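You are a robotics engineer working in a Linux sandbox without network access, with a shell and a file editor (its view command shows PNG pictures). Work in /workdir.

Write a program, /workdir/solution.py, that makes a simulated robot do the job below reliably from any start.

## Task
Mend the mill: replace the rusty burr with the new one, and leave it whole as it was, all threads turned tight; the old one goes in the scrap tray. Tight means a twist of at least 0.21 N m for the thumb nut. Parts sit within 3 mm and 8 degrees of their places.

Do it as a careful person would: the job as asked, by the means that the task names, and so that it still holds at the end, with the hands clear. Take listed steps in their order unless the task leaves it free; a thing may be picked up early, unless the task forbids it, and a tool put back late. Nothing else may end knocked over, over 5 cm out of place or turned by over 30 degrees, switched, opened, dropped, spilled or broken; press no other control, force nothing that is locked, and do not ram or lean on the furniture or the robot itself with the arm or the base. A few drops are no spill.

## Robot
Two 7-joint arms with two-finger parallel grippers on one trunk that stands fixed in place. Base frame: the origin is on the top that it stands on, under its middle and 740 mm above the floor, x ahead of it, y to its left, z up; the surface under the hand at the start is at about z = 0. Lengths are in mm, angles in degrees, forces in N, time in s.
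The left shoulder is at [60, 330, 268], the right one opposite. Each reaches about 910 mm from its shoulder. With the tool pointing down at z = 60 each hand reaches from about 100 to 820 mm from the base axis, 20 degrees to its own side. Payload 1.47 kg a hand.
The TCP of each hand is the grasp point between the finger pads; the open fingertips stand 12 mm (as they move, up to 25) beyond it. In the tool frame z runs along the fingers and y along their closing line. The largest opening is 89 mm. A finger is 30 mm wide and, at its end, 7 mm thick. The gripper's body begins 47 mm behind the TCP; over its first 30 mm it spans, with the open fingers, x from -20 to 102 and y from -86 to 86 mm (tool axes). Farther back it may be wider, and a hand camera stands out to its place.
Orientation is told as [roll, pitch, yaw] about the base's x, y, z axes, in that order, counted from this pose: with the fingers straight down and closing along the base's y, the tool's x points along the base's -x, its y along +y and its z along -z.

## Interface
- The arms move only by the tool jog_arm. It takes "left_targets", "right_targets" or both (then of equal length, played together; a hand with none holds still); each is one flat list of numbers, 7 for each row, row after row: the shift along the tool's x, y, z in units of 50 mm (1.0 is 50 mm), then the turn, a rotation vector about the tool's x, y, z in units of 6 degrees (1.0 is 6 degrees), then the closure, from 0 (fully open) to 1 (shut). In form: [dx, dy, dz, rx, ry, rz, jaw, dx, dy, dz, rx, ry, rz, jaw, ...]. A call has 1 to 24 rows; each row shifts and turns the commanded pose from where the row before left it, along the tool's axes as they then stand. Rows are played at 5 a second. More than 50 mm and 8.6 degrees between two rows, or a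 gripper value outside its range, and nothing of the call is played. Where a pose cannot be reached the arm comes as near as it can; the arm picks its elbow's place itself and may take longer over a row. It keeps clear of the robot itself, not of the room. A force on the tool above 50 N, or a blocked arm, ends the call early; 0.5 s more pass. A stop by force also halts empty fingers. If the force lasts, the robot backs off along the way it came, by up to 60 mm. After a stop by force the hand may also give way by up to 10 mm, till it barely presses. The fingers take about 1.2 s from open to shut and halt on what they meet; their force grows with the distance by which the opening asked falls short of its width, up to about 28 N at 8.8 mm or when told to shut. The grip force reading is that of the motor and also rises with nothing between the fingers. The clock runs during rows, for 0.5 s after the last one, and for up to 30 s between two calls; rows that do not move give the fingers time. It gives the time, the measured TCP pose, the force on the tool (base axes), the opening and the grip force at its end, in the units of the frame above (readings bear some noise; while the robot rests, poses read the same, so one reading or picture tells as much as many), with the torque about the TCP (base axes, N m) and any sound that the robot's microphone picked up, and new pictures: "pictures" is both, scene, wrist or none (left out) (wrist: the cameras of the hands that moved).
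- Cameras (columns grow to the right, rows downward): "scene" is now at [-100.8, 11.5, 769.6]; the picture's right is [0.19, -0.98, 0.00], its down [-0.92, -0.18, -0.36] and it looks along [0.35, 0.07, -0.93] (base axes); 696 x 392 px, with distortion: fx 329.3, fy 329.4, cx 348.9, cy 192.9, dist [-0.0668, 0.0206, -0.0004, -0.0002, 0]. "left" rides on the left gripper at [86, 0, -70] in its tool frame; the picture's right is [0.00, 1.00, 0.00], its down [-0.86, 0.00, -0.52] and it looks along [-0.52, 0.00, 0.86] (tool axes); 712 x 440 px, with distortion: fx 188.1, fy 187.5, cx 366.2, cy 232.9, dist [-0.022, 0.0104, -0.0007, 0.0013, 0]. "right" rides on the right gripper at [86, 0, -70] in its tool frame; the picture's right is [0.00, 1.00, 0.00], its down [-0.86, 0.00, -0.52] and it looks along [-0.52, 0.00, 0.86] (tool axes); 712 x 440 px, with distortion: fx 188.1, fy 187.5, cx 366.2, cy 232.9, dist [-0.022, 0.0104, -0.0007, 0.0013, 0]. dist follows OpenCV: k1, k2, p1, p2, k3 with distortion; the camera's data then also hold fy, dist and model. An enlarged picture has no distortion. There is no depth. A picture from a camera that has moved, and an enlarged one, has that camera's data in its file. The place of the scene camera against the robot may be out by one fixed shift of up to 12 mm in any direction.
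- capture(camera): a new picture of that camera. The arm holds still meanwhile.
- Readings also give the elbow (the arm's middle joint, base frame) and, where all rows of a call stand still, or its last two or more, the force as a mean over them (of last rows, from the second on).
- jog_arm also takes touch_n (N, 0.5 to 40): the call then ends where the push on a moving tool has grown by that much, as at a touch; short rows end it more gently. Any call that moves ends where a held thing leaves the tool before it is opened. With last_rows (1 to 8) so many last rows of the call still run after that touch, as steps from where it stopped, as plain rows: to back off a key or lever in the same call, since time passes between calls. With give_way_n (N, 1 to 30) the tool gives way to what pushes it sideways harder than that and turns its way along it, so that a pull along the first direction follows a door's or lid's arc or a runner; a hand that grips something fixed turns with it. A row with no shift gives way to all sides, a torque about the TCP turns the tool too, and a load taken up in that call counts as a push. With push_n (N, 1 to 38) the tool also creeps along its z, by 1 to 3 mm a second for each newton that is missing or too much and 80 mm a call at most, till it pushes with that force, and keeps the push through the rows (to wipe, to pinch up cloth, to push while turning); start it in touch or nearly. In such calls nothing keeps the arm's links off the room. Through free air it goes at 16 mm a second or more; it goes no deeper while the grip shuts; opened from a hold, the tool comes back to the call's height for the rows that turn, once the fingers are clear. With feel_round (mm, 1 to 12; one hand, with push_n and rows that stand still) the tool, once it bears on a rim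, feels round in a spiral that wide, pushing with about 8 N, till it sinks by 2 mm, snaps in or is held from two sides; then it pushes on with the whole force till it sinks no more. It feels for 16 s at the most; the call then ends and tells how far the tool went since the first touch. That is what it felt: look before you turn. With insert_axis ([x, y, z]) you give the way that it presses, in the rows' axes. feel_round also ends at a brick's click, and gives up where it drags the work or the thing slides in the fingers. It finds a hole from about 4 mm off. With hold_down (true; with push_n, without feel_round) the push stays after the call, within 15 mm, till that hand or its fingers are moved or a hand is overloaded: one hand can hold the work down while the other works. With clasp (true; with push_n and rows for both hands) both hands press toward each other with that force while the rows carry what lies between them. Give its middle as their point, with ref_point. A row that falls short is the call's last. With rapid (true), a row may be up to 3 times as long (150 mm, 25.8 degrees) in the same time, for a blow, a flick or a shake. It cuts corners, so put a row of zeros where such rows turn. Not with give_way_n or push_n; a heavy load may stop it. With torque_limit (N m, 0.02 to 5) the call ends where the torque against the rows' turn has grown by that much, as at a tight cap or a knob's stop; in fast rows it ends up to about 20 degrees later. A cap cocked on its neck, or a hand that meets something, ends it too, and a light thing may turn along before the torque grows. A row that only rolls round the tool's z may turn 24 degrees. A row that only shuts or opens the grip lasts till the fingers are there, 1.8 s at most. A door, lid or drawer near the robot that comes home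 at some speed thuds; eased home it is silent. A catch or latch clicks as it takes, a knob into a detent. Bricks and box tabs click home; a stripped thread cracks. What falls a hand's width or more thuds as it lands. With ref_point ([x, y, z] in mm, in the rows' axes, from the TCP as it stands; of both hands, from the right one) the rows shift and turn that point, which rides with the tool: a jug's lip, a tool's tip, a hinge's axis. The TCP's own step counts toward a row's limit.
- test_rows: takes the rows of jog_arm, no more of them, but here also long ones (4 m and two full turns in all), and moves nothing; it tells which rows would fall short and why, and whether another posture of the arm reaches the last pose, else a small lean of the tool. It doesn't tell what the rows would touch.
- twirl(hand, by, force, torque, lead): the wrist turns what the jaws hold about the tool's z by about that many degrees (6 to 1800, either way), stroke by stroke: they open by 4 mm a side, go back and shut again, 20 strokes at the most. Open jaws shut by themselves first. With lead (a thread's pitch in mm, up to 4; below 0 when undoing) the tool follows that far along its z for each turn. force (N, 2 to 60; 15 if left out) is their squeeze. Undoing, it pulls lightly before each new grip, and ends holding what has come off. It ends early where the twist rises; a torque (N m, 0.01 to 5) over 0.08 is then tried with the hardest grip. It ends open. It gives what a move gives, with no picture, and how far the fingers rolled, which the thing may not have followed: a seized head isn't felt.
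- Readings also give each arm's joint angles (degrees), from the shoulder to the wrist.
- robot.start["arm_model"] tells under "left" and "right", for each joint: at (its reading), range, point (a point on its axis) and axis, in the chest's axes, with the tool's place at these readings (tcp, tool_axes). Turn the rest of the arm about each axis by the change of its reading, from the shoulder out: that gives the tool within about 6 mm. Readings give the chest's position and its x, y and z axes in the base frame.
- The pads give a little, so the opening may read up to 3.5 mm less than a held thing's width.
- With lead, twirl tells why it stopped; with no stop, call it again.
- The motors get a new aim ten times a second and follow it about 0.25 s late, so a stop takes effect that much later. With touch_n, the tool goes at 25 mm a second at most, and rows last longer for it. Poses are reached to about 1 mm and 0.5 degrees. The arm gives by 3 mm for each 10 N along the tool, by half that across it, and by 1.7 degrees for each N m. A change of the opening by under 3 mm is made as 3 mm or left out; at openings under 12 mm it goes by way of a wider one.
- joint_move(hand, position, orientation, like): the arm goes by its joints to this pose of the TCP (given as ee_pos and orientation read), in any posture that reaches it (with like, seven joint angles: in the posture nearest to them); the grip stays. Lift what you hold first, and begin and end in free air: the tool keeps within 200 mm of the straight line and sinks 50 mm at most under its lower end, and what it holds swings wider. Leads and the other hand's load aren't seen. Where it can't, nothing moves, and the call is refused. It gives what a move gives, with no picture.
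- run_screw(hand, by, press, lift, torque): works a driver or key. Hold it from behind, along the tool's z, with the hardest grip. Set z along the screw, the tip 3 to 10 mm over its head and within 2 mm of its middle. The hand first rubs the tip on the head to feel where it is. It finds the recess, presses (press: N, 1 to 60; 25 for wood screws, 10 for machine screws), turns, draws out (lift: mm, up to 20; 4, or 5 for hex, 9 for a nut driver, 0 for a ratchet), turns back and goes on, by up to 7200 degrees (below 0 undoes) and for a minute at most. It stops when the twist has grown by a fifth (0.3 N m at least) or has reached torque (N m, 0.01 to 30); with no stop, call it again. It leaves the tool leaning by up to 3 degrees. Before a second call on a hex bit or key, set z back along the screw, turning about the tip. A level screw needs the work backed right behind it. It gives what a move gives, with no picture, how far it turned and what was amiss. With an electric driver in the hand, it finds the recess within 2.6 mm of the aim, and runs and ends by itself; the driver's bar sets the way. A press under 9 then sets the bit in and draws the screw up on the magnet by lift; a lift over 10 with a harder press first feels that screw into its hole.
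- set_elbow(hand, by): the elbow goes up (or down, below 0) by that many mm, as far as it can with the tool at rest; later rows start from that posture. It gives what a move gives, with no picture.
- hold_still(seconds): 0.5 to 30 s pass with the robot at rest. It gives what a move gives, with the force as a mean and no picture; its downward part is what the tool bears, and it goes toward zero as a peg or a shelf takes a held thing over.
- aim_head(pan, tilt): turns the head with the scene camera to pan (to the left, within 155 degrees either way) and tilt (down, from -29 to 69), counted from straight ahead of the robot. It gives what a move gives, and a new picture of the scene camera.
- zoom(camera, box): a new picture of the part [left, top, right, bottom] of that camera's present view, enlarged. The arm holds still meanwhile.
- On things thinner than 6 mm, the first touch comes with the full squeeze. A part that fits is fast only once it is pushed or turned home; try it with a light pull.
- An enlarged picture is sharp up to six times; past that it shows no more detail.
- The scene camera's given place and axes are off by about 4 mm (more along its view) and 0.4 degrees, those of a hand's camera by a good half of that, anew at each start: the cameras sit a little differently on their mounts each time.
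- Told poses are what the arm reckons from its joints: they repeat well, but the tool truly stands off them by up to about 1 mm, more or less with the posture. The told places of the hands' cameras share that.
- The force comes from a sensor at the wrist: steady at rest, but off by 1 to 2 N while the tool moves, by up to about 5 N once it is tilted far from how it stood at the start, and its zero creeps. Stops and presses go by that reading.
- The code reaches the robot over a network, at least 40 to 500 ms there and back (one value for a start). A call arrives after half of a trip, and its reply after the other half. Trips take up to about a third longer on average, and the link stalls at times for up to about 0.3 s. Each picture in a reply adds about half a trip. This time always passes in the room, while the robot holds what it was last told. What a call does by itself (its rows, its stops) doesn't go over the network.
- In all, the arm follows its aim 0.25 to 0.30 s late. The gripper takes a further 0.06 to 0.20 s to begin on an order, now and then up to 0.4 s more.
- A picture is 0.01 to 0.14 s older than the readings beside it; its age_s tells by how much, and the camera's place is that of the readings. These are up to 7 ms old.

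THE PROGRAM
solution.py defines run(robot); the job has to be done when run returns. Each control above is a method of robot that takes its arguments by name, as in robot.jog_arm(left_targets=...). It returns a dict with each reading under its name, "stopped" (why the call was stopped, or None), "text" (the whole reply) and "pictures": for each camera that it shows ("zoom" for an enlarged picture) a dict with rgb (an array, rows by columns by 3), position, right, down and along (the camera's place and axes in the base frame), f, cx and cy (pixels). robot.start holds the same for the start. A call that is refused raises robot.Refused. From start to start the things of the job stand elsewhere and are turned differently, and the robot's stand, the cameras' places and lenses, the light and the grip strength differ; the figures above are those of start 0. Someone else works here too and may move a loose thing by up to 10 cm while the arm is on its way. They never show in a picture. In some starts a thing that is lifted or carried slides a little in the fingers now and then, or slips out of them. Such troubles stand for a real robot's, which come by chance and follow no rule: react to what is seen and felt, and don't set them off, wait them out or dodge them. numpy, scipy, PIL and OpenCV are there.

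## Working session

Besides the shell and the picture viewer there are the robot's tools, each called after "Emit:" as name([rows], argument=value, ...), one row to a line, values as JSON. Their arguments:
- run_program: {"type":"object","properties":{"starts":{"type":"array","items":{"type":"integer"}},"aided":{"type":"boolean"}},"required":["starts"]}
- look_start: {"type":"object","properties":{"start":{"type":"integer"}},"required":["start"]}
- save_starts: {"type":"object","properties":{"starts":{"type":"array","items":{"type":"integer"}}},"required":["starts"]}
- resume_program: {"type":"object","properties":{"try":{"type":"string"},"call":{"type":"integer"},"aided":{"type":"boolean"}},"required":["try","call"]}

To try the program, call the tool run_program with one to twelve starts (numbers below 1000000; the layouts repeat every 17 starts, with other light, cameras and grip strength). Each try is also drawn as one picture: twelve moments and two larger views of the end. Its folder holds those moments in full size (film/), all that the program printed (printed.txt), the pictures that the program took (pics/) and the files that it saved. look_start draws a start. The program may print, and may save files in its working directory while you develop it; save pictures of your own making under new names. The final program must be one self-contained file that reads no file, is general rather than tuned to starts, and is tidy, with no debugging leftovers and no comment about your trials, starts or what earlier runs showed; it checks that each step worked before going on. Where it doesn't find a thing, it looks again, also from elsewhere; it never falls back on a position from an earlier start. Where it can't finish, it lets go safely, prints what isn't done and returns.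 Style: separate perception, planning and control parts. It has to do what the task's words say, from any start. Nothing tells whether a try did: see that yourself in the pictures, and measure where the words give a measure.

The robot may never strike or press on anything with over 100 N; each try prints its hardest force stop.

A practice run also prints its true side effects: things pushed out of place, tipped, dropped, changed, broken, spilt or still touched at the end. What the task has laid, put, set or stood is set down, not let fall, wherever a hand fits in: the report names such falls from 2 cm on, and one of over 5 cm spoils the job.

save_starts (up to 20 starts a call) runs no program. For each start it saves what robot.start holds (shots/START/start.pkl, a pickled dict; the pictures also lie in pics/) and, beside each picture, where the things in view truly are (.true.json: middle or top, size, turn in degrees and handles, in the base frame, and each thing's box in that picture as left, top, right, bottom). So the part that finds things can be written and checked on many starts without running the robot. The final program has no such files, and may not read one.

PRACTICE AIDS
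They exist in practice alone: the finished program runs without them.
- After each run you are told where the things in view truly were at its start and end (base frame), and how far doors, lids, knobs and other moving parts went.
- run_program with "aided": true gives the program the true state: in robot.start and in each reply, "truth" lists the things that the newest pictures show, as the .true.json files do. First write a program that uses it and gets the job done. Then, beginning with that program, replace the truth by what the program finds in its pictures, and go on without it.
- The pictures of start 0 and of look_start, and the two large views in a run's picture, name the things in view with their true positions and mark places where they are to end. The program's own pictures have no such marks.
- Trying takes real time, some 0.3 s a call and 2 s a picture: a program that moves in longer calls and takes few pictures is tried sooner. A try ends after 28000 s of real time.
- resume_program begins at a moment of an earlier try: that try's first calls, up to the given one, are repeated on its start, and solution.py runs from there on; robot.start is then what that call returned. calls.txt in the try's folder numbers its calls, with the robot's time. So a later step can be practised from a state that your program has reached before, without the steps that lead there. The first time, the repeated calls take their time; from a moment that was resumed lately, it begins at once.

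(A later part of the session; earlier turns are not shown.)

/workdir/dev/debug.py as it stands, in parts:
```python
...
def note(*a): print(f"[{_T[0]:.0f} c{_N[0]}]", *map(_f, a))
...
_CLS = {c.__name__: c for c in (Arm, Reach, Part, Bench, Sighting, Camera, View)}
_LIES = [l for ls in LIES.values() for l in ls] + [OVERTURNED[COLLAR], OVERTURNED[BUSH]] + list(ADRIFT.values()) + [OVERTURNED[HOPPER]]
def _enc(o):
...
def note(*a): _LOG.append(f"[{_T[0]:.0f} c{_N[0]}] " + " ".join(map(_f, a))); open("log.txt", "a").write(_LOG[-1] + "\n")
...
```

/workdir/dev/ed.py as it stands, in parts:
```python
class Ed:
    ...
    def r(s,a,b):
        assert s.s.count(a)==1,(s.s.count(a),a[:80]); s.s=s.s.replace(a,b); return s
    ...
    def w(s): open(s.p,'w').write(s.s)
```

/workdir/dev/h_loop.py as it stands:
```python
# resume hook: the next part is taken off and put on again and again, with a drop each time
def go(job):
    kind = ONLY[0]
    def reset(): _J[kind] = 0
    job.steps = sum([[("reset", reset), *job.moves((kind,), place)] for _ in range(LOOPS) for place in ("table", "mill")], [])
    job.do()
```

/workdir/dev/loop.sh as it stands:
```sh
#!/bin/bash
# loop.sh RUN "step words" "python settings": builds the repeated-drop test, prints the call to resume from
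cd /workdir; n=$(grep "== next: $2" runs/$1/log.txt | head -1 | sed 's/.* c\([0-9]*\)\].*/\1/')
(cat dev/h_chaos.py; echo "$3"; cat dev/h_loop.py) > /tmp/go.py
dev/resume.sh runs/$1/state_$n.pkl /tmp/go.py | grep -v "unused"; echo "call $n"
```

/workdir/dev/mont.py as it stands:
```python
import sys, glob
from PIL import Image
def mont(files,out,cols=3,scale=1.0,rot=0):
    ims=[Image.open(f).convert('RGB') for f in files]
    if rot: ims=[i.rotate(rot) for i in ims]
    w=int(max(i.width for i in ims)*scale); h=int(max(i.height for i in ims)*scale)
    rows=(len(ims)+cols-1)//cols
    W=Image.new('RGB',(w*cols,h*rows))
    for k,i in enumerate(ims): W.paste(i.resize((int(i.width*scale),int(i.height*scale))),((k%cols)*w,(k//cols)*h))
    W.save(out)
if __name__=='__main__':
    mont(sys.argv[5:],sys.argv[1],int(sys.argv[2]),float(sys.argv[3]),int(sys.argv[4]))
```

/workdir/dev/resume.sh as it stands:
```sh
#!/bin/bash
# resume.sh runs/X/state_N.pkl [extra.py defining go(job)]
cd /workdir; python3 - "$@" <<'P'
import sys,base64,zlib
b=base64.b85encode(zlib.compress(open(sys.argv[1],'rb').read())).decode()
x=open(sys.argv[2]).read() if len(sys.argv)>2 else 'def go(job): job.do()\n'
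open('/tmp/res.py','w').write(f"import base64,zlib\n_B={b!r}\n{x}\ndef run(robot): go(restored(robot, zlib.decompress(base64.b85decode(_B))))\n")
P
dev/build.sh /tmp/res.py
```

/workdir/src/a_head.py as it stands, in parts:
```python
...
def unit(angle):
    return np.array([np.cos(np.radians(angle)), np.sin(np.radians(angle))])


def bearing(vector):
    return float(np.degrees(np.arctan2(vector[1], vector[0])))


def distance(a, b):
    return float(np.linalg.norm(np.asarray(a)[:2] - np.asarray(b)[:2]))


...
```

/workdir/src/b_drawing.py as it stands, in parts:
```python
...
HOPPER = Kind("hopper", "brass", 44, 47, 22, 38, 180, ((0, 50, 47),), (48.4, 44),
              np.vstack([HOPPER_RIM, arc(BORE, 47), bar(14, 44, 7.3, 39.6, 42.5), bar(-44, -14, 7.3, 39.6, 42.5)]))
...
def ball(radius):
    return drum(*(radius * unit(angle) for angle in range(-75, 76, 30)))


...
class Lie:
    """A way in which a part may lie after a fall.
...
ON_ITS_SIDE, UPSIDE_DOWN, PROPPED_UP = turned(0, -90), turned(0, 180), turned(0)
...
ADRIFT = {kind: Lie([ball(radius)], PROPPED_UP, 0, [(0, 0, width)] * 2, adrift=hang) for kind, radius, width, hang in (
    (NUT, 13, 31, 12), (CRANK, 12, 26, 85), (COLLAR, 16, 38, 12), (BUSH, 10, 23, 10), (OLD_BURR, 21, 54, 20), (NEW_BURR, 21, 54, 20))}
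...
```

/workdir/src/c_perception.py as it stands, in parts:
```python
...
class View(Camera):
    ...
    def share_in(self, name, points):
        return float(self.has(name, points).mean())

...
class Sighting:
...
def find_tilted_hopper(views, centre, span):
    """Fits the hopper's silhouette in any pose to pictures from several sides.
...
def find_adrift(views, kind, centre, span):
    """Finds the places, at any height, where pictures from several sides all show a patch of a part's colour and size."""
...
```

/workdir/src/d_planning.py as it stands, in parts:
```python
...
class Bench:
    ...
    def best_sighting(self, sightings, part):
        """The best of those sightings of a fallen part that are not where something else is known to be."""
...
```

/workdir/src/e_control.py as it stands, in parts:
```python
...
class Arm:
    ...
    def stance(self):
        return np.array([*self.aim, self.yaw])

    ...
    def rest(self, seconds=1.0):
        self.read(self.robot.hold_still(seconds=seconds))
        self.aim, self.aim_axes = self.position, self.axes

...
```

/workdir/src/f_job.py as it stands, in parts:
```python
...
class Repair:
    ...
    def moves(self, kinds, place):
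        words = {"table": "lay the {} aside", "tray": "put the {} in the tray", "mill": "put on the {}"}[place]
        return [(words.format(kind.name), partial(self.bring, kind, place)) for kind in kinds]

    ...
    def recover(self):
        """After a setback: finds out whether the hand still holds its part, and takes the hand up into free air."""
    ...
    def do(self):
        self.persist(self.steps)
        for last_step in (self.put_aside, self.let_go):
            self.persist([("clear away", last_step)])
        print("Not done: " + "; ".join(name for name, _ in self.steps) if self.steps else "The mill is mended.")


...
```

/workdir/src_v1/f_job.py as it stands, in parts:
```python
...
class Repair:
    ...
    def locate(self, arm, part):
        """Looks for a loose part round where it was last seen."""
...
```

```bash
cd /workdir; sed -n 341,680p src/f_job.py
```

```text
    def pick_up(self, part):
        kind, bench = part.kind, self.bench
        arm = self.worker
        if part.loose and sum(self.balks[side, kind] for side in HANDS) > 2:
            self.balks.clear()
            part.place, part.misses = "lost", [arm.yaw] * 2
            raise Setback(f"neither hand gets to the {kind.name} as it stands")
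        if part.loose:
            to_tray = kind is OLD_BURR and self.arm_for(bench.tray.foot, kind).reach.margin(part.foot) > 0
            arm = self.arm_for(bench.tray.foot if to_tray else part.foot, kind)
        self.reach_for(arm, part)
        if part.loose and not self.look_between_fingers(part):
            self.miss(part, "the fingers are not round")
        if part.lie:
            return self.take_fallen(part)
        self.grip(part)
        if part.loose:
            part.fell = False
            self.look_between_fingers(part)
        self.take(part)

    def take(self, part):
        """Notes how a gripped part sits in the hand."""
        arm = self.arm
        part.grip_offset = arm.axes.T @ (part.foot - arm.position)
        part.grip_turn = wrap(arm.yaw - part.yaw)
        if part.place == "mill":
            part.mill_turn = part.grip_turn
        part.place, part.askew, part.misses = "hand", part.place == "spindle", []
        note("lift", part.kind.name, part.grip_offset, part.grip_turn)

    def held_foot(self, part):
        return self.arm.position + self.arm.axes @ part.grip_offset

    def has_slipped(self, part):
        return self.arm.opening < part.grip_width - 3.5

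    def draw_off(self, part):
        """Lifts a held part clear of the spindle. Where it sticks, it is wriggled; failing that, left for a new grip."""
        foot = self.held_foot(part)
        if distance(foot, self.bench.mill.foot) > 15 or foot[2] > STUD_TOP + 3:
            return
        arm = self.arm
        for turn in (4, -8, 4, 0):
            if not arm.to_height(STUD_TOP + 4 + part.grip_offset[2], step=5, touch_n=10):
                return
            note("sticks", arm.position, arm.force)
            arm.to_height(arm.aim[2] - 3)
            arm.roll(turn, turn=2)
        arm.to_height(part.kind.seat + part.grip_offset[2] - 2, step=4, touch_n=6)
        self.release(part, "spindle", self.held_foot(part)[2])
        raise Setback(f"the {part.kind.name} sticks on the spindle")

    def release(self, part, place, z):
        arm = self.arm
        part.foot = at_height(self.bench.mill.foot if place in ("mill", "spindle") else self.held_foot(part), z)
        part.yaw, part.place = arm.yaw - part.grip_turn, place
        arm.set_opening(part.grip_width + FINGER_PLAY)

    def set_down(self, part, stance, place):
        """Lowers a held part till it stands, and lets go."""
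        arm, level = self.arm, TRAY_FLOOR * (place == "tray")
        force = 8 if part.kind is CRANK else 3
        touched = (arm.move(stance + (0, 0, 6, 0), step=5, touch_n=force + 1)
                   or arm.to_height(level + FINGER_REACH - 5, step=2, touch_n=force))
        note("set down", part.kind.name, stance, touched, arm.position[2] - stance[2])
        if self.has_slipped(part):
            raise Setback(f"the {part.kind.name} has slipped")
        if not touched or arm.position[2] > stance[2] + 10:
            self.bench.avoided.append((*stance[:2], 40, LOOSE_HEIGHT))
            raise Setback(f"the {part.kind.name} did not come to stand")
        self.release(part, "lost" if part.lie and part.lie.adrift else place, level)

    def park(self, part, taker):
        arm = self.arm
        self.balks[taker.side, part.kind] = 0
        spots = parking_stances(self.bench, arm.reach, part, arm.stance, taker.reach)
        self.set_down(part, self.travel(arm, spots, part.kind), "table")

    def scrap(self, part):
        arm, bench = self.arm, self.bench
        for _ in range(4):
            stance = self.travel(arm, tray_stances(bench, arm.reach, part), part.kind)
            if self.look_at_tray():
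                return self.set_down(part, stance, "tray")
        raise Setback("the tray is seen at ever other places")

    def seat(self, part):
        """Puts a held part over the spindle and down on its seat; the nut, on the start of its thread."""
        arm, bench, kind = self.arm, self.bench, part.kind
        rest = NUT_FREE if kind is NUT else kind.seat
        part.askew = True       # so that a second try begins with a new grip
        stance = self.travel(arm, seating_stances(bench, arm.reach, part), kind) + (0, 0, rest - kind.seat, 0)
        arm.move(stance + (0, 0, STUD_TOP + 3 - rest, 0), step=3)
        note("over", kind.name, (arm.position - stance[:3])[:2])
        if not arm.move(stance + (0, 0, 7, 0), step=4, touch_n=8):
            arm.move(stance - (0, 0, 4, 0), step=2, touch_n=6)
        note("seat", kind.name, arm.joints.round(), arm.position - stance[:3], arm.force)
        for tries_left in (2, 1, 0):
            if self.has_slipped(part):
                raise Setback(f"the {kind.name} has slipped")
            if self.is_down(part, rest):
                break
            if not tries_left:
                raise Setback(f"the {kind.name} did not go down on its seat")
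            arm.feel_in(force=8)
            note("felt", arm.position - stance[:3], arm.force)
        self.release(part, "mill", rest)
        if kind in (HOPPER, COLLAR):
            self.align(part)

    def is_down(self, part, z):
        """Tells whether a held part is down at a height on the spindle. It may have slid in the fingers; a look shows that."""
        if self.held_foot(part)[2] < z + 1.5:
            return True
        found = self.look_at_spindle(part.kind, self.arm.yaw - part.grip_turn)
        note("expected high", z, self.held_foot(part)[2])
        return bool(found) and abs(found.foot[2] - z) < 1.2

    def align(self, part):
        """Checks which way a part on its seat is turned, and turns it right if need be."""
        arm, kind = self.arm, part.kind
        for _ in range(3):
            view = arm.look(part.foot + (0, 0, kind.top), 75 if kind is HOPPER else 40)
            heading = seated_heading(view, kind, part.foot, part.yaw)
            error = 0 if heading is None else wrap(heading - self.bench.mill.yaw, kind.period)
            note("align", kind.name, heading, error)
            if abs(error) < 3:
                return
            self.grip(part)
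            arm.roll(error, turn=3)
            arm.set_opening(kind.width + FINGER_PLAY)

    def check_tray(self):
        """Makes sure that the rusty burr is still in the tray."""
        part = self.bench.parts[OLD_BURR]
        if part.place == "tray":
            arm = self.arm_for(part.foot, OLD_BURR)
            self.go_over(arm, part.foot, OLD_BURR)
            self.look_at_tray()
            self.spot_near(arm, part)
        self.bring(OLD_BURR, "tray")

    # Fallen parts ---------------------------------------------------------------------------------

    def stand_up(self, part):
        """Does the next step in righting a fallen part. One that cannot be gripped for that is first laid elsewhere."""
        if part.place != "hand":
            arm = self.arm_for(part.foot, part.kind)
            self.go_over(arm, part.foot, part.kind)
            if not self.spot(arm.look(at_height(part.foot, 15), 85 + part.lie.radius), part, 60, fallen=True):
                part.place = "lost"
                self.miss(part, "the camera does not show")
            if part.lie:
                self.take_fallen(part)
        elif part.lie.tipped and abs(part.grip_turn) < 45:
            self.tip(part)
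        else:
            self.park(part, self.arm)

    def take_fallen(self, part):
        """Grips a part as it lies. The fingers may stop a little high, on what it lies against."""
        arm, bench, lie = self.arm, self.bench, part.lie
        if not lie.period:
            part.yaw = grip_stances(bench, arm.reach, part)[0][3]
        stance = self.travel(arm, holding_stances(bench, arm.reach, part), part.kind)
        up, width = np.eye(5)[2], part.hold(wrap(stance[3] - part.yaw))[1]
        arm.set_opening(width + FINGER_PLAY)
        if arm.move(stance + LOOSE_HEIGHT * up, touch_n=12) or arm.move(stance, step=5, touch_n=4):
            if arm.position[2] > stance[2] + (1.2 * lie.radius if lie.adrift else 10):
                self.miss(part, "the fingers touched something over")
            arm.move(stance + (arm.position[2] + 2 - stance[2]) * up)
        self.grip(part, width)
        before = arm.position
        if arm.move(stance + (before[2] + 20 - stance[2]) * up, step=5, touch_n=12):
            self.miss(part, "the fingers cannot lift")
        part.foot, part.fell = part.foot + arm.position - before - (0, 0, lie.adrift), True
        self.take(part)

    def tip(self, part):
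        """Leans the hand over, which turns its part a quarter turn towards upright, and lets that settle on the table."""
        arm, bench = self.arm, self.bench
        x, y, _, yaw = self.travel(arm, leaning_stances(bench, arm.reach, part, arm.stance), part.kind)
        arm.straighten()
        z = leaning_height(part.lie)
        high, low, down = ([x, y, z + height, yaw, TILTS[1]] for height in (100, 45, -8))
        if arm.can_move([low, down, high, high[:4]]):
            arm.to_height(max(low[2], arm.aim[2]))
            if not arm.move(low, turn=4, touch_n=12):
                arm.move(down, step=3, touch_n=4)
            note("tipped", arm.joints, arm.position, z, arm.force)
        if arm.position[2] > z + 20 or arm.aim_axes[2, 2] < -0.5:
            bench.avoided.append((*((x, y) + 110 * unit(yaw)), 10, LOOSE_HEIGHT))
            raise Setback(f"the {arm.side} hand cannot lean over here")
        self.release(part, "lost", 0)
        arm.move(high, step=15)
        arm.to_height(high[2])
        self.go_high(arm, part.foot)

    # The nut --------------------------------------------------------------------------------------

    def twist_nut(self, start, angle, press=0.0, **how):
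        """Grips the nut at a yaw and turns it clockwise, following its thread. Tells whether it came up tight."""
        arm, nut = self.worker, self.bench.parts[NUT]
        arm.set_opening(NUT_OPENING)
        self.turn_to(start)
        arm.move(nut.grip_stance(arm.yaw))
        self.grip(nut)
        sink = np.clip(angle / 360 * THREAD_PITCH, nut.foot[2] - NUT_FREE - 0.5, nut.foot[2] - NUT.seat)
        tight = arm.roll(angle, sink=sink + press, **how)
        done = wrap(start - arm.yaw - angle / 2) + angle / 2
        nut.foot[2] = np.clip(nut.foot[2] - done / 360 * THREAD_PITCH, NUT.seat, NUT_FREE)
        note("twist", done, tight, (nut.foot[2] - NUT.seat) * 360, arm.opening, arm.force)
        return tight

    def unscrew(self, nut):
        arm, (low, high) = self.worker, self.stroke
        self.reach_for(arm, nut)
        for _ in range(int(360 * (THREAD_TURNS + 4) / (high - low))):
            free = nut.foot[2] + (high - low - 60) / 360 * THREAD_PITCH >= NUT_FREE
            self.twist_nut(low, low - high)
            before = arm.position
            if free and not arm.to_height(arm.aim[2] + 4, step=1, touch_n=5):
                nut.foot += arm.position - before
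                return self.take(nut)
        raise Setback("the thumb nut does not come off")

    def screw_down(self, nut):
        """Runs the nut down till the twist rises, then turns it as hard as the fingers hold."""
        low, high = self.stroke
        for _ in range(int(360 * (THREAD_TURNS + 3) / (high - low))):
            left = (nut.foot[2] - NUT.seat) / THREAD_PITCH * 360
            if self.twist_nut(high, high - low, press=0.5 * (nut.foot[2] == NUT_FREE),
                              turn=6 if left < high - low + 120 else 24, torque_limit=TIGHT):
                break
        else:
            raise Setback("the thumb nut does not come up tight")
        for _ in range(2):
            self.twist_nut((low + high) / 2 + 30, 60, turn=3, torque_limit=HARDEST_TWIST)
        self.worker.set_opening(NUT.width + FINGER_PLAY)

    def turn_crank(self):
        """Shuts the fingers on the crank's arm where that ought to lie."""
        arm, mill = self.worker, self.bench.mill
        heading = self.bench.seat_yaw(CRANK)
        stances = np.array([[*(mill.foot[:2] + 50 * unit(heading)), CRANK.seat - 3 + FINGER_REACH, heading + turn]
                            for turn in (0, 180)])
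        stance = self.travel(arm, sorted(stances, key=lambda stance: abs(arm.reach.polar(stance)[2])), NUT)
        if arm.move(stance, step=5, touch_n=4):
            raise Setback("the fingers touched something over the crank")
        arm.set_opening(0)
        arm.set_opening(NUT.width + FINGER_PLAY)

    def fasten(self):
        """Screws the nut on, and checks that it is down and that the crank points as it did."""
        arm, mill, nut = self.worker, self.bench.mill, self.bench.parts[NUT]
        if nut.place == "mill":
            self.reach_for(arm, nut)
        self.bring(NUT, "mill")
        self.screw_down(nut)
        self.go_over_mill()
        views = []
        for yaw in np.linspace(*self.stroke, 3):
            self.turn_to(yaw)
            views.append(arm.look(at_height(mill.foot, 108), 100))
        found = [find_on_spindle(view, NUT, mill.foot, 0, np.arange(NUT.seat, NUT_FREE + 1, 2)) for view in views]
        heading = crank_heading(views, mill.foot, mill.yaw)
        note("fastened", [f and (f.foot[2], f.support) for f in found], heading and heading - mill.yaw)
        if not any(found) or heading is None:
            raise Setback("the thumb nut and the crank are not to be seen")
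        nut.foot[2] = max(np.median([sighting.foot[2] for sighting in found if sighting]), NUT.seat)
        if nut.foot[2] > NUT.seat + 1.2:
            self.bring(NUT, "table")
            raise Setback("the thumb nut came up tight before it was down")
        if abs(heading - mill.yaw) > 2.5:
            nut.foot[2] = NUT.seat
            self.reach_for(arm, nut)
            self.twist_nut(self.stroke[0], -min(np.ptp(self.stroke), 150), turn=6)
            arm.set_opening(NUT.width + FINGER_PLAY)
            self.turn_crank()
            raise Setback("the crank had turned")

    # The whole ------------------------------------------------------------------------------------

    def recover(self):
        """After a setback: finds out whether the hand still holds its part, and takes the hand up into free air."""
        arm, part = self.arm, self.bench.held()
        arm.rest()
        if part and self.has_slipped(part):
            here = self.held_foot(part)     # it fell a little before the hand stopped
            part.foot = here + at_height(min(distance(here, part.foot), 30) * unit(bearing(part.foot - here)), 0)
            part.place, part.fell = "lost", True
            note("lost", part.kind.name, part.foot)
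        if not self.bench.held():
            if arm.jaw == 1:
                arm.set_opening(arm.opening + FINGER_PLAY)
            arm.rise()

    def persist(self, steps):
        """Does steps in their order, and tries again after a setback. Those that are done leave the list."""
        setbacks = 0
        while steps and setbacks < ATTEMPTS:
            try:
                if setbacks:
                    self.recover()
                steps[0][1]()
                steps.pop(0)
                setbacks = 0
                checkpoint(self)
            except Setback as setback:
                print("Setback:", setback)
                setbacks += 1

    def put_aside(self):
        if self.bench.held():
            self.park(self.bench.held(), self.arm)

    def let_go(self):
        """Withdraws the hand. What it could not put aside, it first lowers on to whatever is below."""
        arm, part = self.arm, self.bench.held()
        if part:
            arm.to_height(FINGER_REACH - 5, step=3, touch_n=4)
            self.release(part, "lost", 0)
        arm.withdraw()

    def do(self):
        self.persist(self.steps)
        for last_step in (self.put_aside, self.let_go):
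            self.persist([("clear away", last_step)])
        print("Not done: " + "; ".join(name for name, _ in self.steps) if self.steps else "The mill is mended.")


def run(robot):
    Repair(robot).do()
```

```bash
cd /workdir; cat dev/h_chaos.py; dev/loop.sh 047_start134 "lay the hopper" "P_DROP, MAX_DROPS, ONLY, NEAR, LOOPS = 1, 8, (HOPPER,), (8, 100), 4"
```

```text
# practice only: lets go of the held part at random moments, to exercise the recovery
P_DROP, MAX_DROPS, SALT, ONLY, NEAR = 0.22, 8, 0, None, None
_NAMES = {NUT: "thumb nut", CRANK: "mill crank", COLLAR: "notched collar", HOPPER: "brass hopper", BUSH: "brass bush", OLD_BURR: "rusty burr", NEW_BURR: "new burr"}
_J = {}
def _truth(job, name):
    for cam in (job.arm.side, "scene"):
        t = job.robot.capture(camera=cam).get("truth") or []
        t = t.get("things", t) if isinstance(t, dict) else t
        x = next((x for x in t if x.get("name") == name), None)
        if x: return [x.get(k) for k in ("centre", "yaw", "tilt")]
_play0 = Arm.play
def _play(self, rows, **guards):
    job = _J["job"]; part = job.bench.held()
    ks = None
    if part and NEAR:
        p, A, ks = self.aim.copy(), self.aim_axes, []
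        for i, r in enumerate(rows[:22]):
            p = p + A @ r[:3] * 50; A = A @ Rotation.from_rotvec(np.radians(r[3:6]) * 6).as_matrix()
            if NEAR[0] < distance(p, job.bench.mill.foot) < NEAR[1] and not part.lie and _J.setdefault(part.kind, 0) < 1: ks.append(i)
    if ks and _J["n"] < MAX_DROPS and (ONLY is None or part.kind in ONLY) and _J["rng"].random() < P_DROP:
        _J["n"] += 1; _J[part.kind] += 1
        k = int(_J["rng"].choice(ks)); rows = [list(r) for r in rows[:k + 1]]
        rows[-1][:6] = list(np.array(rows[-1][:6]) * _J["rng"].uniform(0.3, 1))
        _play0(self, rows)
        try: _play0(self, [[0, 0, 0, 0, 0, 0, 1 - (part.grip_width + 9) / 88.8]] * 3)
        except Setback: pass
        self.rest(1.0)
        _play0(self, [[0, 0, 0, 0, 0, 0, 1]] * 2)
        self.rest(2.0)
        note("CHAOS", part.kind.name, "from", job.held_foot(part).round(), "opening", self.opening, "true", _truth(job, _NAMES[part.kind]))
        raise Setback("chaos: the held thing left the tool")
    if (not NEAR and part and self.jaw == 1 and len(rows) > 3 and np.abs(np.array(rows)[:, :3]).sum() > 0.3 and _J["n"] < MAX_DROPS
            and (ONLY is None or part.kind in ONLY) and _J["rng"].random() < P_DROP * (1.6 if not any(guards.values()) else 0.6)):
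        _J["n"] += 1
        k = int(_J["rng"].integers(0, min(len(rows), 24) - 1))
        rows = [list(r) for r in rows[:min(k + 3, 24)]]
        for r in rows[k:]: r[6] = 1 - (part.grip_width + 9) / 88.8
        try: _play0(self, rows, **guards)
        except Setback: pass
        self.rest(1.0)
        _play0(self, [[0, 0, 0, 0, 0, 0, 1]] * 2)
        self.rest(2.0)
        note("CHAOS", part.kind.name, "from", job.held_foot(part).round(), "opening", self.opening, "true", _truth(job, _NAMES[part.kind]))
        raise Setback("chaos: the held thing left the tool")
    return _play0(self, rows, **guards)
Arm.play = _play
_do0 = Repair.do
def _do(self):
    _J.update(job=self, n=0, rng=np.random.default_rng(int(abs(self.robot.start["right_ee_pos"][1]) * 10) + SALT))
    _do0(self)
Repair.do = _do
2092 solution.py
call 154
```

Emit:
resume_program(try="047_start134", call=154, aided=true)

```text
start 134: the program ran to its end; ended at 1151 s after 533 calls; force stops 0; side effects: none; picture: runs/050_start134/film.png
truly, at the start (base frame, mm): new burr middle [167.0, 118.0, 20.0], turned 39.0 degrees; brass hopper middle [212.0, -200.0, 68.0], turned -90.0 degrees; notched collar middle [212.0, -200.0, 96.0], turned -90.0 degrees; mill crank middle [212.0, -245.0, 121.0], turned -90.0 degrees; thumb nut middle [212.0, -200.0, 118.0], turned -90.0 degrees; rusty burr middle [212.0, -200.0, 46.0], turned -90.0 degrees; scrap tray top [140.0, -18.0, 4.0], turned -22.0 degrees; leaflet middle [501.0, 38.0, 133.0], turned -76.0 degrees; scrap tray middle [140.0, -18.0, 13.0], turned -22.0 degrees
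truly, at the end (base frame, mm): new burr middle [167.0, 118.0, 20.0], turned 39.0 degrees; brass bush middle [212.0, -200.0, 74.0], turned -89.0 degrees; brass hopper middle [226.0, -205.0, 74.0], turned 85.0 degrees; notched collar middle [440.0, -340.0, 5.0], turned -122.0 degrees; mill crank middle [314.0, -397.0, 21.0], turned -126.0 degrees; thumb nut middle [361.0, -280.0, 8.0], turned 85.0 degrees; rusty burr middle [212.0, -200.0, 46.0], turned -90.0 degrees; scrap tray top [140.0, -17.0, 4.0], turned -22.0 degrees; scrap tray middle [140.0, -17.0, 13.0], turned -22.0 degrees; leaflet middle [501.0, 38.0, 133.0], turned -76.0 degrees
Setback: chaos: the held thing left the tool
Setback: the fingers did not meet the hopper
Setback: the camera does not show the hopper
Setback: chaos: the held thing left the tool
Setback: chaos: the held thing left the tool
Setback: the fingers touched something over the hopper
Setback: the camera does not show the hopper
Setback: the fingers touched something over the hopper
Setback: the fingers touched something over the hopper
Setback: the fingers touched something over the hopper
Setback: the fingers touched something over the hopper
Setback: the hopper is nowhere to be had
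Setback: the fingers touched something over the hopper
Setback: the camera does not show the hopper
Setback: the fingers touched something over the hopper
Setback: the fingers touched something over the hopper
Not done: lay the hopper aside; reset; put on the hopper; reset; lay the hopper aside; reset; put on the hoppe
```

```bash
cd /workdir; cut -c1-210 runs/050_start134/log.txt | grep -v " way " | head -120
```

```text
[0 c154] == next: lay the hopper aside
[246 c162] lift hopper [-0.06 -0.49 62.8 ] 0.00
[259 c170] CHAOS hopper from [ 219. -169.  133.] opening 0.00 true ((230.00 -45.00 37.00) 67.00 159)
[259 c170] PRINT Setback: chaos: the held thing left the tool
[260 c171] lost hopper [ 212.41 -197.85  133.  ]
[269 c178] on spindle hopper None
[273 c180] spot hopper None
[282 c185] on spindle hopper None
[287 c187] spot hopper None
[301 c193] on spindle hopper None
[305 c195] spot hopper None
[305 c195] hopper [237.63 -49.57  61.36] [  1.43 153.34 157.21] 0.67 (-1549 -1691 -1547 -1712 -1556 -1693 -1555 -1647) 23400
[305 c195] adrift hopper [237.63 -49.57  47.36]
[331 c203] PRINT Setback: the fingers did not meet the hopper
[340 c212] spot hopper None
[340 c212] PRINT Setback: the camera does not show the hopper
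[365 c231] hopper [253.2  -47.8   44.43] [  0.11 109.81 179.63] 0.64 (-988 -1120 -974 -1122 -996 -1120 -983 -1120) 27900
[365 c231] adrift hopper [253.2  -47.8   30.43]
[384 c238] lift hopper [ 9.06  0.04 73.36] 0.00
[402 c247] tipped [-16.1  43.6   3.3  96.2 -26.6 102.9 163.6] [ 381.  -518.9   65.2] 60.81 [ 0.2  1.8 -2.1]
[419 c260] spot hopper None
[423 c264] spot hopper None
[432 c269] spot hopper None
[432 c269] hopper [ 394.77 -513.66   33.65] [  0.45 191.99  71.25] 0.71 (-1249 -1188 -1461 -1200 -1462 -1187 -1250 -1190) 30975
[432 c269] adrift hopper [ 379.97 -531.84   71.52]
[459 c279] lift hopper [  0.12   0.02 106.48] -180.00
[466 c283] set down hopper [ 439.93 -500.1   106.48  245.92] True -15.58
[477 c290] spot hopper ([ 440.41 -477.89    0.  ] [-0.38 23.02  0.  ] 4.72 0.84 None)
[477 c290] == next: reset
[477 c290] == next: put on the hopper
[481 c294] spot hopper ([ 440.06 -478.01    0.  ] [-0.34 -0.12  0.  ] 4.47 0.78 None)
[490 c300] between hopper ([ 0.12  0.22 -0.  ] 0.88 0.83)
[493 c303] between hopper ([ 0.08 -0.19  0.  ] 0.01 0.85)
[493 c303] lift hopper [ 0.4   0.08 63.4 ] 179.11
[506 c310] CHAOS hopper from [ 284. -201.  134.] opening 0.00 true ((311.00 -176.00 24.00) -110.00 0)
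[506 c310] PRINT Setback: chaos: the held thing left the tool
[507 c311] lost hopper [ 299.1  -227.52  133.5 ]
[516 c319] spot hopper ([ 310.89 -175.75    0.  ] [  11.79   51.77 -133.5 ] 70.16 0.81 None)
[530 c326] spot hopper ([ 311.9  -176.72    0.  ] [ 1.01 -0.97  0.  ] 70.03 0.77 None)
[539 c332] between hopper ([-0.07  0.57 -0.  ] 0.02 0.77)
[542 c335] between hopper ([-0.13 -0.14  0.  ] -0.10 0.83)
[542 c335] lift hopper [-0.31 -0.1  63.6 ] 0.08
[554 c339] over hopper [0.09 0.06]
[560 c341] seat hopper [ 54. -54. -18. 177. -17.  56. -37.] [-0.11  0.36  0.1 ] [-0.6 -0.2  0.6]
[563 c344] bridge 0.41
[563 c344] align hopper -89.58 0.36
[563 c344] == next: reset
[563 c344] == next: lay the hopper aside
[571 c351] lift hopper [ 0.14  0.01 62.6 ] 0.00
[584 c359] CHAOS hopper from [ 214. -193.  133.] opening 0.00 true ((226.00 -205.00 74.00) 85.00 3)
[584 c359] PRINT Setback: chaos: the held thing left the tool
[586 c360] lost hopper [ 211.91 -199.97  133.1 ]
[594 c367] on spindle hopper None
[598 c369] spot hopper None
[607 c374] on spindle hopper None
[611 c376] spot hopper None
[626 c382] on spindle hopper None
[630 c384] spot hopper None
[630 c384] hopper [ 224.42 -205.     49.46] [48.14  3.54  2.91] 0.63 (-3029 -2773 -3012 -2770 -3015 -2785 -3025 -2800) 23700
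[630 c384] adrift hopper [ 186.72 -222.07   73.46]
[650 c390] PRINT Setback: the fingers touched something over the hopper
[663 c400] spot hopper None
[663 c400] PRINT Setback: the camera does not show the hopper
[669 c407] on spindle hopper None
[681 c414] on spindle hopper None
[697 c422] on spindle hopper None
[702 c424] hopper [ 224.45 -204.74   50.11] [ 49.06 347.95   2.32] 0.62 (-3026 -2759 -3013 -2762 -3009 -2776 -3032 -2782) 20700
[702 c424] adrift hopper [ 184.88 -218.28   73.59]
[714 c431] PRINT Setback: the fingers touched something over the hopper
[746 c452] hopper [ 224.45 -204.79   50.35] [ 49.07 360.21   2.81] 0.63 (-3053 -2773 -3033 -2731 -3036 -2794 -3054 -2802) 21225
[746 c452] adrift hopper [ 185.77 -219.64   74.29]
[763 c458] PRINT Setback: the fingers touched something over the hopper
[793 c479] hopper [ 224.53 -204.64   50.22] [ 49.25 346.11   2.16] 0.62 (-3021 -2759 -3002 -2757 -3016 -2762 -3023 -2784) 22575
[793 c479] adrift hopper [ 184.45 -216.87   73.6 ]
[806 c486] PRINT Setback: the fingers touched something over the hopper
[839 c507] hopper [ 224.72 -204.8    50.31] [49.35  5.6   2.13] 0.62 (-3029 -2764 -3004 -2759 -3018 -2782 -3027 -2779) 22275
[839 c507] adrift hopper [ 184.55 -216.25   73.86]
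[856 c513] PRINT Setback: the fingers touched something over the hopper
[894 c541] spot hopper None
[894 c542] spot hopper None
[894 c543] spot hopper None
[894 c544] spot hopper None
[894 c545] spot hopper None
[894 c546] spot hopper None
[894 c547] spot hopper None
[916 c550] spot hopper None
[922 c555] spot hopper None
[929 c560] spot hopper None
[936 c565] spot hopper None
[948 c571] spot hopper None
[955 c576] spot hopper None
[961 c581] spot hopper None
[969 c586] spot hopper None
[969 c586] PRINT Setback: the hopper is nowhere to be had
[982 c592] on spindle hopper None
[986 c594] spot hopper None
[995 c599] on spindle hopper None
[999 c601] spot hopper None
[1012 c607] on spindle hopper None
[1016 c609] spot hopper None
[1016 c609] hopper [ 224.75 -204.81   49.87] [ 49.13 350.69   1.64] 0.62 (-2993 -2746 -2980 -2735 -2983 -2763 -2994 -2776) 21600
[1016 c609] adrift hopper [ 185.47 -220.15   72.93]
[1035 c615] PRINT Setback: the fingers touched something over the hopper
[1048 c625] spot hopper None
[1048 c625] PRINT Setback: the camera does not show the hopper
[1054 c632] on spindle hopper None
[1066 c639] on spindle hopper None
[1082 c647] on spindle hopper None
[1086 c649] hopper [ 224.38 -205.09   50.21] [ 48.95 338.01   2.76] 0.63 (-3027 -2761 -3008 -2753 -3018 -2775 -3034 -2794) 22500
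[1086 c649] adrift hopper [ 185.   -218.99   73.76]
[1099 c656] PRINT Setback: the fingers touched something over the hopper
[1132 c677] hopper [ 224.6  -204.74   50.01] [ 48.7  347.63   2.9 ] 0.62 (-3026 -2756 -2999 -2756 -3017 -2773 -3029 -2786) 21300
[1132 c677] adrift hopper [ 185.29 -218.13   73.86]
[1149 c683] PRINT Setback: the fingers touched something over the hopper
[1149 c683] == next: lay the hopper aside
[1151 c687] == next: lay the hopper aside
[1151 c687] PRINT Not done: lay the hopper aside; reset; put on the hopper; reset; lay the hopper aside; reset; put on the hopper; reset; lay the hopper aside; reset; put on the hopper
```

View /workdir/runs/050_start134/film.png

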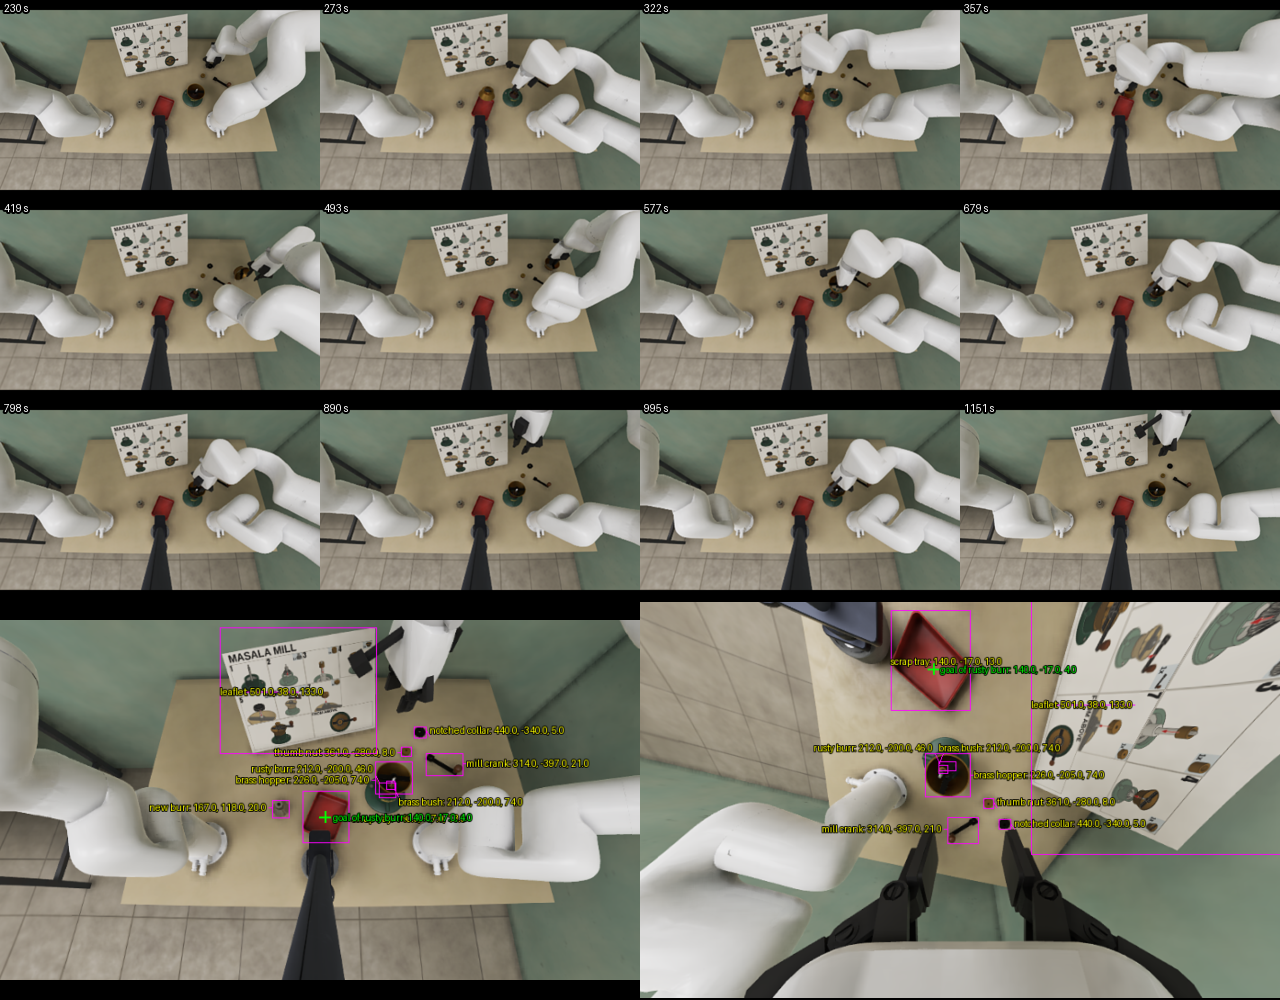

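```bash
cd /workdir/dev; cat > /tmp/e.py <<'EOF'
from ed import Ed
e = Ed('c_perception.py')
e.r('''def find_tilted_hopper(views, centre, span):
    """Fits the hopper's silhouette in any pose to pictures from several sides.

    It is to be gripped across its foot if that is on top; else at a high place of its wall, off the bridge.
''', '''def find_tilted_hopper(views, centre, span, spindle):
    """Fits the hopper's silhouette in any pose to pictures from several sides.

    It is to be gripped across its foot if that is on top; else at a high place of its wall, off the bridge and the spindle.
''')
e.r('''        return 50 * axes[2, :2] @ unit(angle) - 60 * np.mean([view.share_in("black", inside) for view in views])
''', '''        return (50 * axes[2, :2] @ unit(angle) - 60 * np.mean([view.share_in("black", inside) for view in views])
                + 3 * min(distance(inside.mean(0), spindle), 45))
''')
e.r('''def find_adrift(views, kind, centre, span):
    """Finds the places, at any height, where pictures from several sides all show a patch of a part's colour and size."""
    if kind is HOPPER:
        return [fit for fit in [find_tilted_hopper(views, centre, span)] if fit.support > 0.35]
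''', '''def find_adrift(views, kind, centre, span, spindle):
    """Finds the places, at any height, where pictures from several sides all show a patch of a part's colour and size."""
    if kind is HOPPER:
        return [fit for fit in [find_tilted_hopper(views, centre, span, spindle)] if fit.support > 0.35]
''')
e.w()
e = Ed('f_job.py')
e.r('''        if len(part.misses) < 6 and bench.locate(part, bench.best_sighting(find_adrift(views, kind, part.foot, span - 30), part)):
''', '''        sightings = find_adrift(views, kind, part.foot, span - 30, bench.mill.foot) if len(part.misses) < 6 else []
        if bench.locate(part, bench.best_sighting(sightings, part)):
''')
e.w()
EOF
PYTHONPATH=. python3 /tmp/e.py; cd ..; ls runs/050_start134/*.pkl; cat dev/resume.sh; cat > /tmp/go2.py <<'EOF'
def go(job):
    part = job.bench.parts[HOPPER]
    part.place, part.foot, part.fell = "lost", np.array([211.91, -199.97, 133.1]), True
    job.arm.jaw = 1.0
    job.arm.rest(); job.recover()
    job.steps = [*job.moves((HOPPER,), "table"), *job.moves((HOPPER,), "mill")]
    job.do()
EOF
dev/resume.sh runs/050_start134/state_344.pkl /tmp/go2.py | grep -v unused; sed -n 200,208p runs/050_start134/calls.txt | cut -c1-150; grep -n "^35[5-9]\|^36[0-2]" runs/050_start134/calls.txt | cut -c1-150
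```

```text
runs/050_start134/state_154.pkl
runs/050_start134/state_290.pkl
runs/050_start134/state_344.pkl
runs/050_start134/state_683.pkl
runs/050_start134/state_687.pkl
#!/bin/bash
# resume.sh runs/X/state_N.pkl [extra.py defining go(job)]
cd /workdir; python3 - "$@" <<'P'
import sys,base64,zlib
b=base64.b85encode(zlib.compress(open(sys.argv[1],'rb').read())).decode()
x=open(sys.argv[2]).read() if len(sys.argv)>2 else 'def go(job): job.do()\n'
open('/tmp/res.py','w').write(f"import base64,zlib\n_B={b!r}\n{x}\ndef run(robot): go(restored(robot, zlib.decompress(base64.b85decode(_B))))\n")
P
dev/build.sh /tmp/res.py
2043 solution.py
200 323.6 s jog_arm
201 325.4 s jog_arm
202 328.4 s jog_arm
203 330.8 s jog_arm
204 332.4 s hold_still
205 333.8 s jog_arm
206 333.9 s test_rows
207 335.2 s jog_arm
208 336.9 s jog_arm
355:355 578.5 s jog_arm
356:356 580.0 s hold_still
357:357 581.6 s jog_arm
358:358 584.2 s hold_still
359:359 584.2 s capture
360:360 585.8 s hold_still
361:361 587.2 s jog_arm
362:362 588.7 s jog_arm
```

Emit:
resume_program(try="050_start134", call=359, aided=true)

```text
start 134: the program ran to its end; ended at 1158 s after 335 calls; force stops 0; side effects: none; picture: runs/051_start134/film.png
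truly, at the start (base frame, mm): new burr middle [167.0, 118.0, 20.0], turned 39.0 degrees; brass hopper middle [212.0, -200.0, 68.0], turned -90.0 degrees; notched collar middle [212.0, -200.0, 96.0], turned -90.0 degrees; mill crank middle [212.0, -245.0, 121.0], turned -90.0 degrees; thumb nut middle [212.0, -200.0, 118.0], turned -90.0 degrees; rusty burr middle [212.0, -200.0, 46.0], turned -90.0 degrees; scrap tray top [140.0, -18.0, 4.0], turned -22.0 degrees; leaflet middle [501.0, 38.0, 133.0], turned -76.0 degrees; scrap tray middle [140.0, -18.0, 13.0], turned -22.0 degrees
truly, at the end (base frame, mm): new burr middle [167.0, 118.0, 20.0], turned 39.0 degrees; brass bush middle [212.0, -200.0, 74.0], turned -87.0 degrees; brass hopper middle [226.0, -205.0, 74.0], turned 86.0 degrees; notched collar middle [440.0, -340.0, 5.0], turned -122.0 degrees; mill crank middle [314.0, -397.0, 21.0], turned -126.0 degrees; thumb nut middle [361.0, -280.0, 8.0], turned 85.0 degrees; rusty burr middle [213.0, -200.0, 46.0], turned -88.0 degrees; scrap tray top [140.0, -17.0, 4.0], turned -22.0 degrees; leaflet middle [501.0, 38.0, 133.0], turned -76.0 degrees
Setback: the fingers touched something over the hopper
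Setback: the camera does not show the hopper
Setback: the fingers touched something over the hopper
Setback: the fingers touched something over the hopper
Setback: the fingers touched something over the hopper
Setback: the fingers touched something over the hopper
Setback: the hopper is nowhere to be had
Setback: the fingers touched something over the hopper
Setback: the camera does not show the hopper
Setback: the fingers touched something over the hopper
Setback: the fingers touched something over the hopper
Setback: the fingers touched something over the hopper
Not done: lay the hopper aside; put on the hopper
```

```bash
cd /workdir; cut -c1-210 runs/051_start134/log.txt | head -30; cat dev/pc.py; ls runs/051_start134/pics | head -20; sed -n 1,40p runs/051_start134/calls.txt | tail -5
```

```text
[594 c350] way hopper False 9 91.96 [ 30. -59.  10. 171.  10.  68.  -9.]
[596 c353] on spindle hopper None
[600 c355] spot hopper None
[608 c357] way hopper False 14 53.96 [ 58. -61. -17. 171. -16.  70. -76.]
[610 c360] on spindle hopper None
[614 c362] spot hopper None
[626 c365] way hopper False 21 53.96 [  8. -67.  31. 170.  30.  76.  62.]
[629 c368] on spindle hopper None
[633 c370] spot hopper None
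[633 c370] hopper [ 224.1  -205.13   50.06] [ 48.57 357.28   3.28] 0.62 (-3013 -2767 -2999 -2758 -3013 -2788 -3021 -2804) 22575
[633 c370] adrift hopper [ 257.52 -234.39   70.12]
[646 c372] way hopper False 14 54.89 [ 50. -56. -23. 168. -21.  67.  -2.]
[652 c376] PRINT Setback: the fingers touched something over the hopper
[659 c382] way hopper False 8 65.69 [ 22. -68.   4. 174.   4.  74.  -4.]
[660 c384] spot hopper None
[660 c384] PRINT Setback: the camera does not show the hopper
[665 c389] way hopper False 2 66.44 [ 22. -68.   4. 174.   4.  74.  -3.]
[671 c393] way hopper False 13 69.66 [ 34. -53. -20. 167. -18.  65. -86.]
[683 c399] way hopper False 21 51.08 [ -9. -66.  42. 165.  39.  78.  66.]
[686 c403] hopper [ 224.69 -204.37   49.09] [ 48.11 321.03   2.15] 0.65 (-3142 -3056 -3140 -3043 -3146 -3042 -3147 -2961) 24975
[686 c403] adrift hopper [ 262.49 -182.97   70.51]
[702 c406] way hopper False 21 58.68 [ 78. -54. -40. 162. -34.  68. -57.]
[709 c411] PRINT Setback: the fingers touched something over the hopper
[716 c417] way hopper False 13 77.81 [ 20. -58.  16. 170.  14.  68. -12.]
[724 c422] way hopper False 13 69.76 [ 50. -45. -24. 163. -20.  61. -83.]
[736 c428] way hopper False 21 65.69 [ -2. -57.  45. 160.  39.  72.  66.]
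[740 c432] hopper [ 224.42 -206.41   49.05] [ 48.05 377.98   2.2 ] 0.65 (-3147 -2915 -3145 -3064 -3141 -3106 -3147 -2986) 28350
[740 c432] adrift hopper [ 252.07 -239.91   70.46]
[750 c434] way hopper False 13 55.94 [ 50. -58. -25. 168. -23.  69.   8.]
[756 c438] PRINT Setback: the fingers touched something over the hopper
# pc.py run cols scale call...: the pictures that these calls took
import sys,glob,re,subprocess
d='/workdir/runs/'+sys.argv[1]
calls=[l.split() for l in open(d+'/calls.txt') if l[:1].isdigit()]
shots=[int(c[0]) for c in calls if c[3] in('zoom','capture','aim_head')]
files=[f for f in sorted(glob.glob(d+'/pics/*.png'),key=lambda f:int(f.split('/')[-1].split('_')[0])) if not f.split('/')[-1].startswith('000')]
shots=shots[len(shots)-len(files):]
pick=[files[max(i for i,s in enumerate(shots) if s<=int(c))] for c in sys.argv[4:]]
print([f.split('/')[-1] for f in pick])
subprocess.run(['python3','/workdir/dev/mont.py','/tmp/a.png',sys.argv[2],sys.argv[3],'0',*pick])
409_right.json
409_right.png
418_zoom.json
418_zoom.png
420_zoom.json
420_zoom.png
426_zoom.json
426_zoom.png
428_zoom.json
428_zoom.png
434_zoom.json
434_zoom.png
436_zoom.json
436_zoom.png
451_zoom.json
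451_zoom.png
458_zoom.json
458_zoom.png
463_zoom.json
463_zoom.png
36 39.4 s zoom
37 41.2 s joint_move
38 41.6 s test_rows
39 47.0 s jog_arm
40 48.2 s jog_arm
```

```bash
cd /workdir/dev; cat > /tmp/e.py <<'EOF'
from ed import Ed
e = Ed('b_drawing.py')
e.r('''ADRIFT[HOPPER] = Lie([ball(10)], PROPPED_UP, 180, [(0, 0, 34)], adrift=80)      # held by its wall
''', '''LEVEL_HOPPER, TILTED_HOPPER = (Lie([ball(10)], PROPPED_UP, 180, [(0, 0, width)], adrift=80) for width in (10, 34))     # held by the wall
''')
e.w()
e = Ed('c_perception.py')
e.r('''    return Sighting(place - (0, 0, 11), bearing(normal) + 90, support=support, lie=ADRIFT[HOPPER])
''', '''    depth, lie = (4, LEVEL_HOPPER) if axes[2, 2] > 0.9 else (11, TILTED_HOPPER)
    return Sighting(place - (0, 0, depth), bearing(normal) + 90, support=support, lie=lie)
''')
e.w()
e = Ed('f_job.py')
e.r('''            if arm.position[2] > stance[2] + (1.2''', '''            note("touched", arm.position - stance[:3], arm.force)
            if arm.position[2] > stance[2] + (1.2''')
e.w()
EOF
PYTHONPATH=. python3 /tmp/e.py; sed -i 's/list(ADRIFT.values()) + \[OVERTURNED\[HOPPER\]\]/list(ADRIFT.values()) + [TILTED_HOPPER, OVERTURNED[HOPPER], LEVEL_HOPPER]/' debug.py; cd ..; dev/resume.sh runs/050_start134/state_344.pkl /tmp/go2.py | grep -v unused
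```

```text
2045 solution.py
```

Emit:
resume_program(try="050_start134", call=359, aided=true)

```text
start 134: the program ran to its end; ended at 885 s after 169 calls; force stops 0; side effects: none; picture: runs/052_start134/film.png
truly, at the start (base frame, mm): new burr middle [167.0, 118.0, 20.0], turned 39.0 degrees; brass hopper middle [212.0, -200.0, 68.0], turned -90.0 degrees; notched collar middle [212.0, -200.0, 96.0], turned -90.0 degrees; mill crank middle [212.0, -245.0, 121.0], turned -90.0 degrees; thumb nut middle [212.0, -200.0, 118.0], turned -90.0 degrees; rusty burr middle [212.0, -200.0, 46.0], turned -90.0 degrees; scrap tray top [140.0, -18.0, 4.0], turned -22.0 degrees; leaflet middle [501.0, 38.0, 133.0], turned -76.0 degrees; scrap tray middle [140.0, -18.0, 13.0], turned -22.0 degrees
truly, at the end (base frame, mm): new burr middle [167.0, 118.0, 20.0], turned 39.0 degrees; brass bush middle [213.0, -200.0, 74.0], turned -106.0 degrees; brass hopper middle [212.0, -200.0, 68.0], turned -90.0 degrees; notched collar middle [440.0, -340.0, 5.0], turned -122.0 degrees; mill crank middle [314.0, -397.0, 21.0], turned -126.0 degrees; thumb nut middle [361.0, -280.0, 8.0], turned 85.0 degrees; rusty burr middle [212.0, -200.0, 46.0], turned -102.0 degrees; scrap tray top [140.0, -17.0, 4.0], turned -22.0 degrees; scrap tray middle [140.0, -17.0, 13.0], turned -22.0 degrees; leaflet middle [501.0, 38.0, 133.0], turned -76.0 degrees
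Setback: the fingers cannot lift the hopper
Setback: the camera does not show the hopper
Setback: the fingers cannot lift the hopper
Setback: the fingers touched something over the hopper
Setback: the hopper has slipped
The mill is mended.
```

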